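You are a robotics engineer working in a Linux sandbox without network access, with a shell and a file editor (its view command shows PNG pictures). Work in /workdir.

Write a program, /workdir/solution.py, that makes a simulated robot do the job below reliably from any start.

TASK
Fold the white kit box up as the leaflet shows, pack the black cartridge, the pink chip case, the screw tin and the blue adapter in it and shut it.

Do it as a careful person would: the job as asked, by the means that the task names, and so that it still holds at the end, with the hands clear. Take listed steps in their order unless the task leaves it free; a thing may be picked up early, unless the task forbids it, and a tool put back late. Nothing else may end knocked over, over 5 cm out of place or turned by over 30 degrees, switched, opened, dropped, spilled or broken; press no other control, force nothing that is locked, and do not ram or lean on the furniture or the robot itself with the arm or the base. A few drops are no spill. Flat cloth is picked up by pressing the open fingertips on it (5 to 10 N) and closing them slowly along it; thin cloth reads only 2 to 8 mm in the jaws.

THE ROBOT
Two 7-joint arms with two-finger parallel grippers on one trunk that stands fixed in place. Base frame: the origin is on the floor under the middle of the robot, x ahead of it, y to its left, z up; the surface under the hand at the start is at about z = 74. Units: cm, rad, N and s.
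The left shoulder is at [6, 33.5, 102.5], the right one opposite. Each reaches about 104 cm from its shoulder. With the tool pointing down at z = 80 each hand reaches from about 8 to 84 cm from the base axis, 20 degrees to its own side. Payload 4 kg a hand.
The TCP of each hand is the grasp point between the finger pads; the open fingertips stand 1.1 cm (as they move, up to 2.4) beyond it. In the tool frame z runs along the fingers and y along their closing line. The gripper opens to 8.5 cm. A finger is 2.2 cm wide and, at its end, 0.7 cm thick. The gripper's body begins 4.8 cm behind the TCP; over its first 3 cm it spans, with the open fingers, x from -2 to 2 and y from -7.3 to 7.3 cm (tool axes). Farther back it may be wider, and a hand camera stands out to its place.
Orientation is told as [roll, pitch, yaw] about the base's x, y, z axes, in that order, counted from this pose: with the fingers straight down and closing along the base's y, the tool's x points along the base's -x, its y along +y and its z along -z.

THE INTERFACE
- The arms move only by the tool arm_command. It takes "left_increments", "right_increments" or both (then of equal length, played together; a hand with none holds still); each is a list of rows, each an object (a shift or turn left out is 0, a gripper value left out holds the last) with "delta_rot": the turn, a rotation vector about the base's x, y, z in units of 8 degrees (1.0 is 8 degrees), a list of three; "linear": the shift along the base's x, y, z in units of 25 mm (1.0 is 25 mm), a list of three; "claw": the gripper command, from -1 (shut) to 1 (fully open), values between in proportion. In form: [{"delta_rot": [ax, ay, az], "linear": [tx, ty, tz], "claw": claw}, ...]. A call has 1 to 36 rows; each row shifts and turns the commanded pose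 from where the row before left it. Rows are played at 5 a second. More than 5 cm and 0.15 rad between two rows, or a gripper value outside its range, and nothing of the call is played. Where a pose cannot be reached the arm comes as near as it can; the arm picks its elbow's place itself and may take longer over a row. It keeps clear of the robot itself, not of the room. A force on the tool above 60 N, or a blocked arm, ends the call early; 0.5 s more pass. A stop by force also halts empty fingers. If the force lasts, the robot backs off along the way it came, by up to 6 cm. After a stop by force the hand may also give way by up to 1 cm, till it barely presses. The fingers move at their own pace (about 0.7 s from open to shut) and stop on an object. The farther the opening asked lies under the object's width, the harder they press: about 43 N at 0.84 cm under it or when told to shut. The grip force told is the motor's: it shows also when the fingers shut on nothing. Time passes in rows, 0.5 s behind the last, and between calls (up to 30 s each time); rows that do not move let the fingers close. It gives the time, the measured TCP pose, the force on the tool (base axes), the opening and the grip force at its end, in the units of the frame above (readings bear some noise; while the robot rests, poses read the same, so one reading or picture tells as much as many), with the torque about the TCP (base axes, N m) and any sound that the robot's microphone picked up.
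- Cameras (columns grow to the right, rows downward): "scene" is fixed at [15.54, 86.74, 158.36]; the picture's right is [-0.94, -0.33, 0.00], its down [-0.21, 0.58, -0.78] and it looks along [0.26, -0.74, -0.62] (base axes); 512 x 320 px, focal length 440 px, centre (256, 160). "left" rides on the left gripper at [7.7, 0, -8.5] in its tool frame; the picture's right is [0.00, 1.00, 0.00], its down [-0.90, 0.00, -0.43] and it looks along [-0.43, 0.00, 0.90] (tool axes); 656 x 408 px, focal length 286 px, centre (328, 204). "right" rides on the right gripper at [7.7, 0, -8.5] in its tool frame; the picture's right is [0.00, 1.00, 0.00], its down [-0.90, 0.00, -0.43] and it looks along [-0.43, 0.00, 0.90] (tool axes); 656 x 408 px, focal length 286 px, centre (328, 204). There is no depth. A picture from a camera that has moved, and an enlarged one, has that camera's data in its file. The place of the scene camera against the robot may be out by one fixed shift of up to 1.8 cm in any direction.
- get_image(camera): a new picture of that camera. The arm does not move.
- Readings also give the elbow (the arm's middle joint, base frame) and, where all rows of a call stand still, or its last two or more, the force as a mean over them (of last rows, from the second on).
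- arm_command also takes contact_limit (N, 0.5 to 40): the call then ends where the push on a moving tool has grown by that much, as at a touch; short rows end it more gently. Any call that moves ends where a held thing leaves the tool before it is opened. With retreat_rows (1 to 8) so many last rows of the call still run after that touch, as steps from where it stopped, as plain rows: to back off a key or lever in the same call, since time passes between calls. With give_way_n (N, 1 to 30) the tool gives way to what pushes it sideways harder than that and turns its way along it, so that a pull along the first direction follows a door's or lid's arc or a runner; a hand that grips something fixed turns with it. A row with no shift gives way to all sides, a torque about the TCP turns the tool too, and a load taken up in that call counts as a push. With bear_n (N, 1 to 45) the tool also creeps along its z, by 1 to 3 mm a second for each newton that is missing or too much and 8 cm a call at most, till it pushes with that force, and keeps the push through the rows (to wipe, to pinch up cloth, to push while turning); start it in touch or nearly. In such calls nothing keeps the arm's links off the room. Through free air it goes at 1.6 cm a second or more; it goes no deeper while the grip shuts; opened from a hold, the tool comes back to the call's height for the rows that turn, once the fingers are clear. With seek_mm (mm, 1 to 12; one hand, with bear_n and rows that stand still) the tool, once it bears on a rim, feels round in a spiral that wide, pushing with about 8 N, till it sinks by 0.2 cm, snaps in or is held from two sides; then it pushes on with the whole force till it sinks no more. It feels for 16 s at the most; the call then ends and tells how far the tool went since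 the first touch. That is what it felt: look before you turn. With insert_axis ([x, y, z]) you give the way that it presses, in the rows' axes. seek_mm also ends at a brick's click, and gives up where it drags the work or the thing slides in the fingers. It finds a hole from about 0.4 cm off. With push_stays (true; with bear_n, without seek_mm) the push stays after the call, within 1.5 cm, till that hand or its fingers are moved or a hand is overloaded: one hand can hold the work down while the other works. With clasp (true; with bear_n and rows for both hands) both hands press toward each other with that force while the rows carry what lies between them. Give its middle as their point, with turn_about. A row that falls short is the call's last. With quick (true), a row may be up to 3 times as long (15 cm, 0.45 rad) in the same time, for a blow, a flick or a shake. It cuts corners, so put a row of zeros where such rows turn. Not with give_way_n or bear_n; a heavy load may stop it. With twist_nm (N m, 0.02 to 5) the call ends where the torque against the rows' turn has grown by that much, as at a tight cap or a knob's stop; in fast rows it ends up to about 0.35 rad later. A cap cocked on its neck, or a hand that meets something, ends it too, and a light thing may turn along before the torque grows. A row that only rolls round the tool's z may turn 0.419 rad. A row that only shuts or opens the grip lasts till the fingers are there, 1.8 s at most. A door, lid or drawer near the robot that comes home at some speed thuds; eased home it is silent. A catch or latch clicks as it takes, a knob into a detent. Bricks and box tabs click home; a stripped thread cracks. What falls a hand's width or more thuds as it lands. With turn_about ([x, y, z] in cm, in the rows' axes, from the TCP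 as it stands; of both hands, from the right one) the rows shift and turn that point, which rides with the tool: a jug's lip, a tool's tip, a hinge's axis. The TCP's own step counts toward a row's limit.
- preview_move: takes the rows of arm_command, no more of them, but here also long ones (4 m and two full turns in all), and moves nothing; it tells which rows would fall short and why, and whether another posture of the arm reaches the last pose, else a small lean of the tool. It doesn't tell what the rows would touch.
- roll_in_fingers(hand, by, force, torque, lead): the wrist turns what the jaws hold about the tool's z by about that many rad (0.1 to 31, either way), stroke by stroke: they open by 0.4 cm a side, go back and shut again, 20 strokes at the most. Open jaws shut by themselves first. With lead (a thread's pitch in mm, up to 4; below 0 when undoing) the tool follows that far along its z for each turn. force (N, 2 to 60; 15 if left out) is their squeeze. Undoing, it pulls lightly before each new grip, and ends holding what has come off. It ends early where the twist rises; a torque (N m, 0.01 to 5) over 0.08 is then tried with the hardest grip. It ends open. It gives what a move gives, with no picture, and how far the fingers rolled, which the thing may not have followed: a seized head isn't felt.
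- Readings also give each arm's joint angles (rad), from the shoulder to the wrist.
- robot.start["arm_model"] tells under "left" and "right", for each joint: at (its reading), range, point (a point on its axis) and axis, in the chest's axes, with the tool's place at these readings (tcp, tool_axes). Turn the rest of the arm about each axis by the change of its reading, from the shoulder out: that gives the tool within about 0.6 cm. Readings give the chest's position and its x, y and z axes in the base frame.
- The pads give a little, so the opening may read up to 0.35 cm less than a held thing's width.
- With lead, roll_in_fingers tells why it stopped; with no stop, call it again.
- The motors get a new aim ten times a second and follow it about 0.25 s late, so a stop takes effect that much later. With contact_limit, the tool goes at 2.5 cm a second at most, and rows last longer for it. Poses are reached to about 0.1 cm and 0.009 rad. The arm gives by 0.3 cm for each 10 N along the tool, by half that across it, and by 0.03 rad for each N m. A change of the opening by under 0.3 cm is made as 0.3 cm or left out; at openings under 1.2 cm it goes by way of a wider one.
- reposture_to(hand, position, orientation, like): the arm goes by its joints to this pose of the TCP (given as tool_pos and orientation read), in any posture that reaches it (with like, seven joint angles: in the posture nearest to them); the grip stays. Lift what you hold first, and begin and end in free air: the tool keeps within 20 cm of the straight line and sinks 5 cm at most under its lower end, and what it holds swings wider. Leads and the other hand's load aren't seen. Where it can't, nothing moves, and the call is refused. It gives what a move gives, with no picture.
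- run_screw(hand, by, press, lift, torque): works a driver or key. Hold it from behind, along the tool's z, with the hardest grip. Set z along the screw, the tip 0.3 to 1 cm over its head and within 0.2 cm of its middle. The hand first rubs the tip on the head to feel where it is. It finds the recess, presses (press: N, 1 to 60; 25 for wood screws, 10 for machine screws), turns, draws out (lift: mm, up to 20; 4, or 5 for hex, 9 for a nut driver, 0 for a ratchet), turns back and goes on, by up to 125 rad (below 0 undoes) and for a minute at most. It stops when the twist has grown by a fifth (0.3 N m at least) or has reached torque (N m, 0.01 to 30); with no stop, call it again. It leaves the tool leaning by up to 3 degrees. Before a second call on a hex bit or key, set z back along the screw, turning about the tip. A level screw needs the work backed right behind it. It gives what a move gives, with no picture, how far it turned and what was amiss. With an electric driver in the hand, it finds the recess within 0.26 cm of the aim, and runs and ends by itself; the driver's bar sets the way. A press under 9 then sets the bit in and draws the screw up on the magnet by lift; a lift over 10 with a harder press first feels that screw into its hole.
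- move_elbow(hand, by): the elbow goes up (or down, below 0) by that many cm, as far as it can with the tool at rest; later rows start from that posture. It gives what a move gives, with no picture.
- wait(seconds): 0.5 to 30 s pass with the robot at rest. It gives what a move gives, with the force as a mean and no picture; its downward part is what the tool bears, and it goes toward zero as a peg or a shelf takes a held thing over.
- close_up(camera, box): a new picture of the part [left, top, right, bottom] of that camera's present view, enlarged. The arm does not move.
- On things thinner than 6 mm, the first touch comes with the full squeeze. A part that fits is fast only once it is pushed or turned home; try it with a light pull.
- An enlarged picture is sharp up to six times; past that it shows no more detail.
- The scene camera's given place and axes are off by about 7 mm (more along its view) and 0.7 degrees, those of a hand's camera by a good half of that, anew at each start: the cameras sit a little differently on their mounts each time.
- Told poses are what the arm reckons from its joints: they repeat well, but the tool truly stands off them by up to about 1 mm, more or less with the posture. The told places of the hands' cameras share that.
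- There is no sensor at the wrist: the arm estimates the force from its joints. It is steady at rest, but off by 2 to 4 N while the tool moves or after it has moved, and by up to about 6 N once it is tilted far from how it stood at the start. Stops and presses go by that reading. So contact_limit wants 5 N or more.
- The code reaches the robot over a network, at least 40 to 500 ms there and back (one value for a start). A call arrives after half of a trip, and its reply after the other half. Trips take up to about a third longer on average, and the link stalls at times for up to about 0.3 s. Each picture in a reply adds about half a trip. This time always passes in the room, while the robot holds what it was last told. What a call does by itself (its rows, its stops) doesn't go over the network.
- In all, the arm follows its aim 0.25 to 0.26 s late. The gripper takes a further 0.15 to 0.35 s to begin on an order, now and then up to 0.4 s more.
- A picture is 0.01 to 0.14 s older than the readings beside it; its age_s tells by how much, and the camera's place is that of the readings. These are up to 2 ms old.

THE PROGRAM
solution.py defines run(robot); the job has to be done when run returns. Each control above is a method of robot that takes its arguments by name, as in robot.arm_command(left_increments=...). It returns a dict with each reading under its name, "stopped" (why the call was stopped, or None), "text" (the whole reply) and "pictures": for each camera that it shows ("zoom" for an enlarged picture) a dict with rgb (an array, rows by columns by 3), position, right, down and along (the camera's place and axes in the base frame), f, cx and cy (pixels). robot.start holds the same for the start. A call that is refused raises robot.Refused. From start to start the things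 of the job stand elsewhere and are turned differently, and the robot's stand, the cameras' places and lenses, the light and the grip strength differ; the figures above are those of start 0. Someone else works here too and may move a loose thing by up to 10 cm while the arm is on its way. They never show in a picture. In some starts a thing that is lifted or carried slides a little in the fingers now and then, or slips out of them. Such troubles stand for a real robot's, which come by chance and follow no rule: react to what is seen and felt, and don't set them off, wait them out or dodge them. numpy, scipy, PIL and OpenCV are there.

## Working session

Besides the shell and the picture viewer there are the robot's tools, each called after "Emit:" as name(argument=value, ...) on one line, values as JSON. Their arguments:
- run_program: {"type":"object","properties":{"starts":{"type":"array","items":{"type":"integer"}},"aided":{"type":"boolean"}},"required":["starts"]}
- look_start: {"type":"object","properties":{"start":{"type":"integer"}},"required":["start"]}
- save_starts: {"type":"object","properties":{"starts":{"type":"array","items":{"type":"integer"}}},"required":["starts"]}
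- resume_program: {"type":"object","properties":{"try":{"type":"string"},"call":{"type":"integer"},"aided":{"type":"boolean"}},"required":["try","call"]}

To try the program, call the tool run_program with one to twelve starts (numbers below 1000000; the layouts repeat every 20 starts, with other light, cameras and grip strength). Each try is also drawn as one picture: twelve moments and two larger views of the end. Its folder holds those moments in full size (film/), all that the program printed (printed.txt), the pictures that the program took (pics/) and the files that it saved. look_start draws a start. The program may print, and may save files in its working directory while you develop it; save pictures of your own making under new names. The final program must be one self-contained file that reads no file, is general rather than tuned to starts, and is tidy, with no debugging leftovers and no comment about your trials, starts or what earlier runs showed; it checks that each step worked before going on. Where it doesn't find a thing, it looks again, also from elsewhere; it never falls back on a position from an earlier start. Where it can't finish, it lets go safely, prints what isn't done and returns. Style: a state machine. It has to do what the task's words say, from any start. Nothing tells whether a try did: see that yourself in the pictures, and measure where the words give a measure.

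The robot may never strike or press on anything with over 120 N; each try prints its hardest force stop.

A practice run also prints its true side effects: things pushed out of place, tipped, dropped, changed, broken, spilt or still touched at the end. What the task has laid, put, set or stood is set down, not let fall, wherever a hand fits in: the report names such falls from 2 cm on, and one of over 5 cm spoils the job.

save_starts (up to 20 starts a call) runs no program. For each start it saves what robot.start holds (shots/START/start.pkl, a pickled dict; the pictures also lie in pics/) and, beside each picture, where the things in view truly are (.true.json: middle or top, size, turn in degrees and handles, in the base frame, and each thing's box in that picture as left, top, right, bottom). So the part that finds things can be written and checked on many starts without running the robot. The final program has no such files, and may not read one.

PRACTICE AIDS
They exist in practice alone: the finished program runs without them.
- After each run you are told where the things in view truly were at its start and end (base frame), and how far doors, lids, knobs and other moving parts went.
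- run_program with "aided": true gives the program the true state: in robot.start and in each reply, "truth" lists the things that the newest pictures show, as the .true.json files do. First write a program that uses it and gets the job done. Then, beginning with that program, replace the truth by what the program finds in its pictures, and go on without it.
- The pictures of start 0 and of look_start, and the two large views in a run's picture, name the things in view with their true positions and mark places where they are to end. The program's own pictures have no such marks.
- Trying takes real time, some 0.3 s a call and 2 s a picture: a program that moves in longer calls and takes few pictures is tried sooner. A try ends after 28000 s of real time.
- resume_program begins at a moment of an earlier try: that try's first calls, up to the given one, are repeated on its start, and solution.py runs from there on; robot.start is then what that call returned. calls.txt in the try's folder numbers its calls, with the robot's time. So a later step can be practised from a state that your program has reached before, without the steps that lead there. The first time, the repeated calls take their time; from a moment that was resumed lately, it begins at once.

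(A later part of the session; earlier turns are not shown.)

```bash
cd /workdir && wc -l src/* && cat src/6_stance.py
```

```text
    66 src/1_base.py
   258 src/2_arms.py
   136 src/3_box.py
   624 src/4_eyes.py
   248 src/5_plan.py
   236 src/6_stance.py
   319 src/7_job.py
   101 src/dev.py
    32 src/stub.py
  2020 total
# ------------------------------------------------------------------------------------- folding

def rim(size, angle):
    """(along, z) of a panel's outer face, `size` from its crease, at this angle."""
    return size * heading(angle) + CARD / 2 * heading(angle - 90) + [0, CARD / 2]


class Stance:
    """Both hands, shut, on a line across a crease: one pushes from outside, one holds the box.

    A hand is led by the lower edge of the face that it turns to the other hand, through points
    (distance along the line, height, lean, distance to the left of the line).
    """

    def __init__(self, arms, box, name, pusher):
        self.arms, self.box, self.line = arms, box, LINES[name][0]
        self.pusher, self.holder = pusher, OTHER[pusher]
        self.frame = box.pose.copy()
        self.shift = self.ground = 0.0      # what the pusher has felt of the true edge and table
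        self.above = self.hold = self.idle = None

    @property
    def outward(self):
        return np.r_[heading(self.frame[2] + self.line[2]), 0]

    def pose(self, hand, along, z, lean=0.0, across=0.0):
        sign = 1 if hand == self.pusher else -1
        z = max(z - FINGER * sin(lean), FINGER * abs(sin(lean)) - 0.03) + self.ground * (sign > 0)
        return line_pose(self.frame, self.line, along + self.shift + sign * FINGER * cos(lean), z, lean, across,
                         90 - 90 * sign)

    def lead(self, hand, points, step=0.6, dwell=0.0):
        self.arms.move({hand: [self.pose(hand, *point) for point in points]}, step, dwell)

    def push(self, points, counter=0.0, step=0.6, dwell=0.0):
        """Lead the pusher, while the holder bears `counter` cm against it to keep the box in place."""
        holds = [self.hold + np.r_[amount * self.outward, 0, 0, 0] for amount in np.broadcast_to(counter, len(points))]
        self.arms.move({self.pusher: [self.pose(self.pusher, *point) for point in points], self.holder: holds}, step, dwell)

    def lag(self):
        """How far the pusher is kept outside the place that it was sent to."""
        return (self.arms.tip(self.pusher) - self.arms.pose[self.pusher][:3]) @ self.outward

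    def load(self, hand):
        return self.arms.force(hand) - self.idle[hand]

    def approach(self, pusher_at, holder_at, height=HOVER):
        self.above = {hand: self.pose(hand, along, height) for hand, along in ((self.pusher, pusher_at), (self.holder, holder_at))}
        self.arms.travel(self.above, height, np.mean([pose[1] for pose in self.above.values()]))

    def withdraw(self, height):
        """Go back up to where the hands came from, and open the fingers so that the cameras see between them."""
        self.arms.lift(HOVER)
        self.arms.move({hand: [within_reach(hand, altered(pose, z=height, gap=FULL_GAP))] for hand, pose in self.above.items()},
                       dwell=0.8, exact=False)

    def descend(self, pusher_point, holder_point):
        """Come down to these points, in the box's frame as it has last been seen."""
        self.frame = self.box.pose.copy()
        goals = {self.pusher: self.pose(self.pusher, *pusher_point), self.holder: self.pose(self.holder, *holder_point)}
        self.arms.move({hand: [altered(goal, z=goal[2] + 4)] for hand, goal in goals.items()})
        self.arms.lower(goals, touch=14)
        self.idle = {hand: self.arms.force(hand) for hand in HANDS}

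    def bear_down(self, force, pusher_at=None):
        """Press the box onto the table with the holder; the pusher feels for the table meanwhile."""
        now = self.arms.pose[self.holder]
        touching = CARD + FINGER * sin(now[4])
        self.hold = altered(now, z=touching - force / 19)
        paths = {self.holder: [self.hold]}
        if pusher_at is not None:
            paths[self.pusher] = [altered(self.pose(self.pusher, pusher_at, 0), z=-0.3)]
        self.arms.move(paths, step=0.5, dwell=0.4)
        felt = self.load(self.holder)[2]
        if felt < 0.4 * force:
            raise Trouble('the holding hand does not bear on the box')
        self.hold[2] = touching - force / 19 * np.clip(force / felt, 0.75, 1.5)
        if pusher_at is not None:
            self.ground = min(self.arms.tip(self.pusher)[2], 0.15)
            if self.arms.tip(self.pusher)[2] > 0.3:
                raise Trouble('the pushing hand stands on something')

    def feel_edge(self, edge):
        """Slide the pusher against the blank's edge and take over where it really is."""
        for depth in (0.7, 1.3):
            self.push([(edge + 0.8, 0), (edge - depth, 0)], [0, 0.4], step=0.4, dwell=0.2)
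            if self.lag() > 0.35:
                self.shift += self.lag() - depth
                return
        raise Trouble('the edge of the blank is not where it was seen')

    def lift_edge(self, crease, size, angle, depths, dwell):
        """Press against the edge of a flat panel and take it up by friction. Tells whether it was felt to the end.

        `depths` say how far the pusher is sent past the edge: on the table, and once the edge is up.
        """
        self.push([(crease + size - depths[0], 0)], 0.55 * depths[0], step=0.4, dwell=0.2)
        angles = np.linspace(0, angle, 9)[1:]
        depths = np.interp(angles, [3, 12], depths)
        self.push([rim(size, a) + [crease - depth, -0.05] for a, depth in zip(angles, depths)], 0.5 * depths, step=0.5, dwell=dwell)
        carried = self.lag() > 0.2
        self.push([rim(size, 0.8 * angle) + [crease + 0.2, 0], rim(size, 0.4 * angle) + [crease + 1.1, 0],
                   (crease + size + 1.1, 0)], step=0.9)
        return carried

    def start_fold(self, crease, size, angle, dwell, eased=None):
        """Get a flat panel off the table, pressing harder each time that its edge slips."""
        self.feel_edge(crease + size)
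        if not any(self.lift_edge(crease, size, angle, (depth, eased or depth), dwell) for depth in (1.5, 1.75, 2.0)):
            raise Trouble('the edge of the blank slips off the finger')

    def fold(self, size, angle, over, dwell):
        """Fold a panel up from its present angle, and so far over that it springs back to its place."""
        if angle < 12:
            self.start_fold(0, size, 40, 0.8)
            angle = 16
        low = size * sin(16)
        angles = np.linspace(min(angle, 85), 90, 8)
        firm = np.interp(angles, [30, 70], [1.0, 0.4])
        start = rim(size, angles[0]) - [0, low]
        self.push([start + [0.6, 0]] + [rim(size, a) - [f, low] for a, f in zip(angles, firm)], np.r_[0, firm / 2])
        self.push([rim(size - low, a) for a in np.linspace(100, over, 6)], dwell=dwell)
        self.push([rim(size - low, a) for a in np.linspace(over, 100, 4)] + [(2.8, size - 0.7), (2.8, 8)], step=1.2)

    def fold_ear(self, end, side_angle):
        """Swing in the ear at one end (1 or -1) of a standing side."""
        def behind(angle, height=1.45):
            reach, normal = np.interp(angle, [60, 130], [4.3, 3.7]), np.abs(heading(angle))
            clear = CARD / 2 + max(normal @ [FINGER, 0.65], normal @ [0.72, 1.25])
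            along = 1.3 * cos(side_angle) - reach * sin(angle) + clear * cos(angle)
            return along - FINGER, height, 8, end * (EAR_U + reach * cos(angle) + clear * sin(angle))
        self.push([behind(-25, 8), behind(-25, 8), behind(-25, 2)], step=3.5)
        self.push([behind(a) for a in np.linspace(0, 147, 11)], step=1.3, dwell=2.4)
        self.push([behind(a) for a in np.linspace(125, 50, 4)] + [behind(50, 8)], step=2.2)

    def curl_front_wall(self):
        """Raise the front wall, with its inner half curled over ahead of it."""
        size = WALL + WALL_TOP + INNER_WALL
        if self.box.front_edge_height() < 1.3:
            self.start_fold(FLOOR_U, size, 24, 1.6, eased=1.1)
        self.push([(FLOOR_U + size, 0), (FLOOR_U + size - 0.7, 0)], [0, 0.35], step=0.4, dwell=0.2)
        # For each leg: the depth of the push, and keys of front wall's angle, curl and reach on the inner wall.
        # Too deep a push would break the inner wall's crease in place of the wall top's.
        legs = [(0.7, [(1, 19, 2.0), (2, 29, 2.4), (2, 39, 2.6), (2, 49, 2.6)]),
                (0.65, [(3, 60, 2.6), (5, 70, 2.6), (8, 78, 2.6)]),
                (0.5, [(15, 80, 2.5), (25, 82, 2.5), (35, 84, 2.5)]),
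                (0.2, [(45, 85, 2.6), (55, 86, 2.6), (65, 87, 2.6), (75, 88, 2.6)])]
        for depth, keys in legs:
            self.push([np.array(curl_point(*key)) - [depth, 0] for key in keys], 0.7 * (depth - 0.2), dwell=0.2)

    def right_front_wall(self):
        """Stand up a curled front wall that has sprung back, and slide over its top."""
        self.push([(12, 2.6), (9, 3.4), (7.4, 3.9)], 0.2, dwell=0.2)
        self.push([(7.3, 4.5), (6.9, 4.85), (5.9, 4.9)], 0.2, step=0.3, dwell=0.2)

    def lock_front_wall(self):
        """Turn the inner wall down over the ears and draw it forward until its tabs snap in."""
        def draw(points, counter, step, dwell):
            self.push([(along - 2 * FINGER, z, -lean) for along, z, lean in points], -counter, step, dwell)
        self.push([(5.0, 5.2)], step=0.5)
        draw([(7.2, 4.3, 0)], 0, 0.5, 0.4)
        draw([(7.2, 4.45, 0), (4.7, 4.4, 0), (4.3, 3.2, 0), (4.4, 2.0, 0)], 0.1, 0.6, 0.2)
        self.hold[2] -= 0.45
        draw([(4.9, 1.1, 0), (5.4, 0.7, 0)], 0.6, 0.5, 0.8)
        draw([(6.2, 0.65, 4)], 0.9, 0.3, 0.6)
        clicks, ground = self.arms.clicks, self.ground
        for more in (0.0, 0.4, 0.8):
            for along, counter in ((7.0, 1.2), (7.8, 1.5), (8.4, 1.7), (9.0, 1.85)):
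                draw([(along + more, 0.65, 8)], counter + more / 3, 0.3, 0.6)
                rise = self.arms.tip(self.pusher)[2] - self.arms.pose[self.pusher][2]
                self.ground = ground - 0.6 * max(rise, 0)
            self.ground = ground
            draw([(5.5, 0.7, 8)], 0.3, 0.5, 0.2)
            if self.arms.clicks >= clicks + 2:
                break
        self.hold[2] += 0.45
        draw([(5.0, 7.0, 0), (8.1, 5.5, 0)], 0.3, 1.0, 0.2)
        draw([(8.1, 3.8, 0)], 0.3, 0.3, 0.6)
        draw([(8.1, 8.0, 0)], 0.0, 1.0, 0.0)

    def brace(self):
        """Set the holder on the front wall's rim, so that the tray neither slides nor tips."""
        self.lead(self.holder, [(-6.85, 4.95, 30), (-6.35, 3.95, 30)], step=0.5, dwell=0.4)
        if self.load(self.holder)[2] < 8:
            raise Trouble('the bracing hand has missed the front wall')

    def release_brace(self):
        self.lead(self.holder, [(-7.25, 5.15, 30), (-8.5, 7.0, 25), (-11.5, 8.0, 5)], step=1.0)

    def raise_lid(self):
        """Lift the lid by its edge, then crease its own fold and the back wall's from behind."""
        def go(points, step=0.6, dwell=0.0):
            self.lead(self.pusher, [(*point, lean) for point, lean in points], step, dwell)

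        def edge(angle, lean, drop, depth=0.0):
            return lid_point(0.15 * angle, 0.85 * angle, LID + 0.15) - drop * heading(90 - lean) - [depth, 0], lean
        go([((FLAP_U + 3, 0), 0), ((FLAP_U - 0.3, 0), 0)], dwell=0.2)
        go([edge(angle, 0, 0.3, 0.5) for angle in (5, 10, 15, 20, 25)], 0.7)
        go([edge(35, 0, 0.4, 0.4), edge(45, 5, 0.6, 0.3)], 0.7)
        go([edge(52, 15, 1.5), edge(60, 28, 1.8)] + [(lid_point(8, lid, 12), 35) for lid in (62, 69)], 1.0, 0.2)
        go([(lid_point(back, 76 - back, reach), 35) for back, reach in ((6, 9), (4, 6), (2, 3), (1, 1.3))], 1.0, 0.2)
        go([(lid_point(back, lid, 1.3) - [0.3, 0], 35) for back, lid in ((10, 68), (20, 62), (30, 58), (42, 55), (55, 52))],
           dwell=1.6)
        go([(lid_point(35, 45, 1.3), 35), ((12.6, 3), 35), ((12.6, 1.3), 35)], 0.8)
        go([(lid_point(back, 0, -0.8) - [0.5, 0], lean) for back, lean in ((30, 35), (45, 35), (60, 30), (75, 20), (90, 10))],
           dwell=3.0)
        go([(lid_point(70, 0, -0.8), 20), (lid_point(50, 0, -0.8), 35), ((16, 4), 35), ((17, 12), 20)], 1.0)

    def bring_lid_over(self, back, lid):
        """Push the lid over next to its crease until the back wall stands, and bear on that corner."""
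        def go(points, step=0.6, dwell=0.0):
            self.lead(self.pusher, [(*point, lean) for point, lean in points], step, dwell)
        go([(lid_point(back, lid, 1) + [2, 0.3], 35), (lid_point(back, lid + 6, 1), 35)], 0.8)
        keys = ((55, 48, 0.3, 35), (62, 48, 0.3, 32), (70, 48, 0.3, 30), (80, 52, 0.4, 30), (90, 52, 0.4, 30))
        go([(lid_point(b, max(l, lid), 1) - [depth, 0], lean) for b, l, depth, lean in keys if b > back], dwell=0.4)
        go([(lid_point(90, 60, 1.6) - [0.3, 0], 30)], 0.3, 0.4)
        self.roll_lid(60)

    def roll_lid(self, lid):
        """Tilt the pusher, whose end lies flat across the lid's crease, and with it the lid."""
        self.lead(self.pusher, [(*(lid_point(90, lid, 1.6) - [0.5, 1.25]), 90 - lid)], 0.4, 0.4)

    def tuck_flap(self, rest):
        """With the holder, bend the flap in by its edge; rubbing along that edge lets the lid slide down."""
        tips = [flap_point(72, flap, FLAP) for flap in np.linspace(rest, 106, 5)]
        points = [(u + CARD / 2, max(z - 0.8, FRONT_RIM[1] + 0.35)) for u, z in tips]
        self.lead(self.holder, [np.add(points[0], [-1.5, 0])] + points, 0.5, 0.2)
        self.roll_lid(83)
        u, z = points[-1]
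        self.lead(self.holder, [(u, z, 0, 2.0), (u - 0.3, z, 0, -1.0), (-7.5, 5.4, 0, -1.0), (-8, 9)], 0.5)

    def press_lid(self):
        self.lead(self.holder, [(-3.5, 9), (-3.5, 6), (-3.5, 4.2)], dwell=2.0)
        self.lead(self.pusher, [(7, 6.5, 30), (8, HOVER, 15)], 0.8, 0.4)
        self.lead(self.holder, [(-3.5, 7), (-6, HOVER)], dwell=2.0)
```

```bash
cd /workdir && cat src/7_job.py
```

```text
# ------------------------------------------------------------------------------------- the job

class Job:
    """The state machine. Each state does its step and names the next; `decide` goes by what is seen."""

    ATTEMPTS = {'move a part aside': 10, 'fold a side': 7, 'fold ears': 6, 'roll the front wall': 4, 'slide the box': 6,
                'fold a wing': 6, 'fold the flap': 4, 'raise the lid': 4, 'pack a part': 16, 'shut the lid': 4,
                'survey': 12}
    # For each step: the lines that have to be in reach, and where the fingers need room.
    NEEDS = {'fold a side': ((), SIDE_FINGER_AREA), 'fold ears': (TRAY_LINES, []),
             'roll the front wall': (TRAY_LINES[2:], FRONT_FINGER_AREA), 'fold a wing': (LID_LINES, LID_FINGER_AREA),
             'fold the flap': (LID_LINES[2:], LID_FINGER_AREA), 'raise the lid': (LID_LINES[3:], LID_FINGER_AREA),
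             'pack a part': (LID_LINES[4:], []), 'shut the lid': (LID_LINES[5:], [])}

    def __init__(self, robot):
        self.arms = Arms(robot)
        self.box = Box()
        self.eyes = Eyes(robot, self.arms, self.box)
        self.parts = self.eyes.parts
        self.plan = Planner(self.arms, self.box, self.parts, self.eyes.table)
        self.subject = None         # the panel, side, part or goal that the present state works on
        self.held = None            # (hand, part, width) while a part is in the fingers
        self.tried = dict.fromkeys([*self.ATTEMPTS, *PARTS], 0)
        self.states = {'survey': self.survey, 'decide': self.decide,
                       'move a part aside': self.move_aside, 'fold a side': self.fold_side, 'fold ears': self.fold_ears,
                       'roll the front wall': self.roll_front_wall, 'slide the box': self.slide_box,
                       'fold a wing': self.fold_wing, 'fold the flap': self.fold_flap, 'raise the lid': self.raise_lid,
                       'pack a part': self.pack, 'shut the lid': self.shut}

    def run(self):
        state = 'survey'
        while state != 'done':
            if state in self.ATTEMPTS:
                self.tried[state] += 1
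                if self.tried[state] > self.ATTEMPTS[state]:
                    return self.give_up(state)
            try:
                state = self.states[state]()
            except Trouble as trouble:
                print(f'{state}: {trouble}')
                state = 'survey'
        self.arms.lift(HIGH_HOVER)
        print('The box is folded, packed and shut.')

    # ---- what is seen, and what follows from it

    @property
    def height(self):
        return HIGH_HOVER if self.box.top() > HOVER - 3 else HOVER

    def packed(self, name):
        return name in self.parts and self.box.holds(self.parts[name])

    def survey(self):
        """At the start, and after any trouble: free the hands and look at everything anew."""
        self.let_go()
        self.eyes.survey()
        return 'decide'

    def next_step(self):
        """The first step of the leaflet that is still to be done, and its subject."""
        angle, box = self.box.angle, self.box
        if not box.front_locked():
            for side in HANDS:
                if angle[side + ' side'] < 70:
                    return 'fold a side', side
            for side in HANDS[::-1]:
                if min(angle[side + ' front ear'], angle[side + ' back ear']) < 68:
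                    return 'fold ears', side
            return 'roll the front wall', None
        if box.lid_down():
            for side in HANDS:
                if angle[side + ' lid wing'] < 82:
                    return 'fold a wing', side
            if angle['lid flap'] < 36:
                return 'fold the flap', None
        if angle['back wall'] < 38:
            return 'raise the lid', None
        for name in PARTS:
            if not self.packed(name):
                return 'pack a part', name
        return 'done' if box.is_shut() else 'shut the lid', None

    def decide(self):
        """Choose the next step, but first make room for it and bring the box within reach."""
        state, self.subject = self.next_step()
        if state == 'done':
            return state
        lines, finger_area = self.NEEDS[state]
        goal = self.plan.box_pose(lines, finger_area)
        blocking = [name for name in self.parts if self.plan.in_the_way(name, goal, finger_area)]
        if state == 'pack a part' and self.subject in self.parts:
            costs = [self.plan.grip(self.subject, self.plan.gates(), packing)[0] for packing in (True, False)]
            blocking += [self.subject] * int(costs[0] > max(costs[1] + 1, 4))
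        if blocking:
            self.subject = blocking[0], goal
            return 'move a part aside'
        if length(goal - self.box.pose) > 0:
            self.subject = goal
            return 'slide the box'
        return state

    def confirm(self, pose, shift=1.5):
        """Look whether the box still lies where it was taken to be."""
        self.eyes.look()
        if length(self.box.pose[:2] - pose[:2]) > shift or abs(wrap(self.box.pose[2] - pose[2])) > 4 * shift:
            raise Trouble('the box is no longer where it was')

    # ---- folding

    def stance_for(self, name):
        return Stance(self.arms, self.box, name, self.plan.pusher(name))

    def take_stance(self, name, pusher_at, holder_at, lean, force, pusher_z=0.0):
        stance = self.stance_for(name)
        stance.approach(pusher_at, holder_at)
        if name == 'front wall':
            self.arms.swing_elbow_out(stance.holder)
        self.confirm(stance.frame)
        stance.descend((pusher_at, max(pusher_z, 1.0)), (holder_at, 1.8, lean))
        stance.bear_down(force, None if pusher_z else pusher_at)
        self.confirm(stance.frame, 1.0)
        return stance

    def leave(self, stance, expected, height=HOVER + 3):
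        """Lift both hands and look at the creases that have been worked on."""
        stance.withdraw(height)
        self.eyes.look(expected)
        return 'decide'

    def fold(self, name, size, holder, over, dwell, expected):
        stance = self.take_stance(name, size + 1, *holder)
        stance.fold(size, self.box.angle[name], over, dwell)
        return self.leave(stance, expected)

    def fold_side(self):
        side = self.subject
        expected = {side + ' side': 82, side + ' front ear': -10, side + ' back ear': -10}
        return self.fold(side + ' side', SIDE_HEIGHT, (-8.2, 25, 28), over=157, dwell=4.0, expected=expected)

    def fold_ears(self):
        side = self.subject
        stance = self.take_stance(side + ' ears', 3.0, -8.2, 25, 22, pusher_z=6.0)
        for end, ear in ((SIDE[side], ' front ear'), (-SIDE[side], ' back ear')):
            if self.box.angle[side + ear] < 68:
                stance.fold_ear(end, self.box.angle[side + ' side'])
        return self.leave(stance, {side + ' side': 80, side + ' front ear': 82, side + ' back ear': 82})

    def roll_front_wall(self):
        stance = self.take_stance('front wall', FLOOR_U + WALL + WALL_TOP + INNER_WALL + 1, -3.5, 20, 28)
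        if self.box.angle['wall top'] + self.box.angle['inner wall'] > 80:
            stance.right_front_wall()
        else:
            stance.curl_front_wall()
        stance.lock_front_wall()
        return self.leave(stance, LOCKED)

    def fold_wing(self):
        wing = self.subject + ' lid wing'
        return self.fold(wing, WING, (-8.5, 20, 24), over=172, dwell=3.0, expected={wing: 94})

    def fold_flap(self):
        """The flap is creased only lightly: its spring against the front wall keeps the lid shut."""
        return self.fold('lid flap', FLAP, (-8.5, 20, 24), over=102, dwell=0.2, expected={'lid flap': 51})

    def raise_lid(self):
        stance = self.stance_for('lid')
        stance.approach(FLAP_U + 3.4, -6.85)
        self.confirm(stance.frame)
        stance.descend((FLAP_U + 3.4, 1.0), (-6.85, 6.1, 30))
        stance.brace()
        stance.raise_lid()
        stance.release_brace()
        return self.leave(stance, {'back wall': 47, 'lid': 36}, HIGH_HOVER)

    def shut(self):
        stance = self.stance_for('shutting')
        stance.approach(17, -8, HIGH_HOVER)
        self.confirm(stance.frame)
        stance.descend((14.5, 4.6, 35), (-6.85, 6.1, 30))
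        stance.brace()
        self.confirm(stance.frame, 1.0)
        stance.bring_lid_over(self.box.angle['back wall'], self.box.angle['lid'])
        stance.release_brace()
        stance.roll_lid(72)
        self.box.angle.update({'back wall': 90, 'lid': 72, 'left back ear': 90, 'right back ear': 90})
        self.confirm(stance.frame)
        stance.tuck_flap(min(self.box.angle['lid flap'], 54))
        self.box.angle['lid flap'] = 90
        self.eyes.look({'lid': 83})
        if self.box.angle['lid'] < 76:
            raise Trouble('the flap has not gone in')
        stance.press_lid()
        return self.leave(stance, {'back wall': 89, 'lid': 92}, HIGH_HOVER)

    def slide_box(self):
        """Take the box by a standing wall and slide it over the table."""
        arms, start = self.arms, self.box.pose.copy()
        hand, path, gap = self.plan.slide(self.subject)
        arms.travel({hand: altered(path[0], z=self.height)}, self.height, start[1])
        self.confirm(start, 0.8)
        arms.make_way(hand, path)
        arms.lower({hand: path[0]})
        arms.set_gap(hand, gap)
        try:
            arms.move({hand: [altered(pose, gap=gap) for pose in path]}, step=1.0, turn=2.5, dwell=0.4)
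        finally:
            turn = arms.pose[hand][3] - path[0][3]
            self.eyes.move_box(np.r_[placed([*arms.pose[hand][:2], turn], start[:2] - path[0][:2]), start[2] + wrap(turn)])
        arms.set_gap(hand, path[-1][5])
        return self.look_back(hand)

    # ---- the parts

    def aim(self, hand, name, grip):
        """Look at a part from close by and set the grip on it."""
        self.eyes.look()
        if name not in self.eyes.in_sight:
            raise Trouble(f'the {name} is not in sight')
        aimed = follow_part(grip, name, self.parts[name])
        if length(aimed[:2] - grip[:2]) > 2 or abs(wrap(aimed[3] - grip[3])) > 15:
            raise Trouble(f'the {name} is no longer where it was')
        return aimed

    def pick(self, name, goals, for_packing):
        """Go to a part, look at it once more from close by, take it and bring it low over the table to one of the goals."""
        arms, height = self.arms, self.height
        _, hand, grip, width = self.plan.grip(name, goals, for_packing)
        arms.travel({hand: altered(grip, z=height)}, height, self.box.pose[1])
        arms.move({hand: [altered(grip, z=7.0)]}, dwell=0.2)
        grip = self.aim(hand, name, grip)
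        arms.lower({hand: altered(grip, z=grip[2] + 2.2)})
        grip = self.aim(hand, name, grip)
        arms.lower({hand: grip})
        arms.set_gap(hand, width - 1.0)
        way = self.plan.way(name, hand, arms.pose[hand], goals, self.plan.obstacles(name))[1]
        self.held = hand, name, width
        del self.parts[name]
        picture = self.eyes.hold_picture(hand, name)
        self.carry(way)
        return hand, picture

    def carry(self, path):
        hand, name, width = self.held
        if self.arms.gap(hand) > width - 0.6:
            self.arms.make_way(hand, path)
            self.arms.move({hand: path}, step=2.0, dwell=0.2)
        if abs(self.arms.gap(hand) - width + 0.1) > 0.4:
            raise Trouble(f'the {name} is not in the fingers')

    def set_down(self):
        """Lower what is held until it bears, open the fingers a little and draw them out."""
        arms, (hand, name, width) = self.arms, self.held
        pose = arms.pose[hand]
        if arms.gap(hand) > width - 0.6:
            self.parts[name] = np.r_[pose[:2], pose[3] + 90 * (width > PARTS[name][0][0])]
            lowest = GRIP_HEIGHT + FINGER * abs(sin(pose[4])) + CARD * self.packed(name) - 0.2
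            arms.move({hand: [altered(pose, z=lowest)]}, step=0.5, dwell=0.2, touch=8, exact=False)
            arms.set_gap(hand, max(arms.gap(hand), width) + 0.8)
        self.held = None
        arms.move({hand: [altered(arms.pose[hand], z=max(arms.pose[hand][2], 3.5))]}, step=1.0, exact=False)

    def move_aside(self):
        name, goal = self.subject
        hand, _ = self.pick(name, [self.plan.parking(name, goal)], False)
        self.set_down()
        return self.look_back(hand)

    def pack(self):
        name, arms, box = self.subject, self.arms, self.box
        if name not in self.parts:
            print(f'The {name} is not in sight.')
            return 'survey'
        hand, picture = self.pick(name, self.plan.gates(), True)
        gate = arms.pose[hand]
        turn = arms.roll_to(hand, altered(gate, azimuth=box.pose[2] + 180))
        self.carry([altered(gate, azimuth=gate[3] + share * turn) for share in (0.5, 1)])
        self.confirm(box.pose.copy(), 3)
        self.tried[name] += 1
        if self.eyes.has_slid(hand, name, picture) and self.tried[name] < 4:
            raise Trouble(f'the {name} has slid in the fingers')
        slot = self.plan.slot(name)
        over = altered(arms.pose[hand], z=GRIP_HEIGHT + FRONT_RIM[1] + 0.38)
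        self.carry([over, altered(over, x=slot[0], y=slot[1], azimuth=box.pose[2] + 180)])
        self.confirm(box.pose.copy(), 0.7)
        self.set_down()
        return self.look_back(hand)

    def look_back(self, hand):
        self.arms.lift(self.height, [hand])
        self.eyes.look()
        return 'decide'

    # ---- the end

    def let_go(self):
        """Set down whatever a hand holds, and open a hand that is shut on the box."""
        if self.held:
            self.set_down()
        for hand in HANDS:
            if 0 < self.arms.pose[hand][5] < 1:
                self.arms.set_gap(hand, 3.0)

    def give_up(self, state):
        try:
            self.let_go()
            self.arms.lift(HIGH_HOVER)
        except Trouble as trouble:
            print(f'The hands could not be drawn back: {trouble}')
        if self.box.pose is None:
            print('Not done: the box was not found, so nothing is folded, packed or shut.')
            return
        missing = [name for name in PARTS if not self.packed(name)]
        print(f"Not done: gave up at '{state}'. The next step would be to {self.next_step()[0]}; "
              f"not packed: {', '.join(missing) or 'nothing'}; the lid is {'' if self.box.is_shut() else 'not '}shut.")


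def run(robot):
    Job(robot).run()
```

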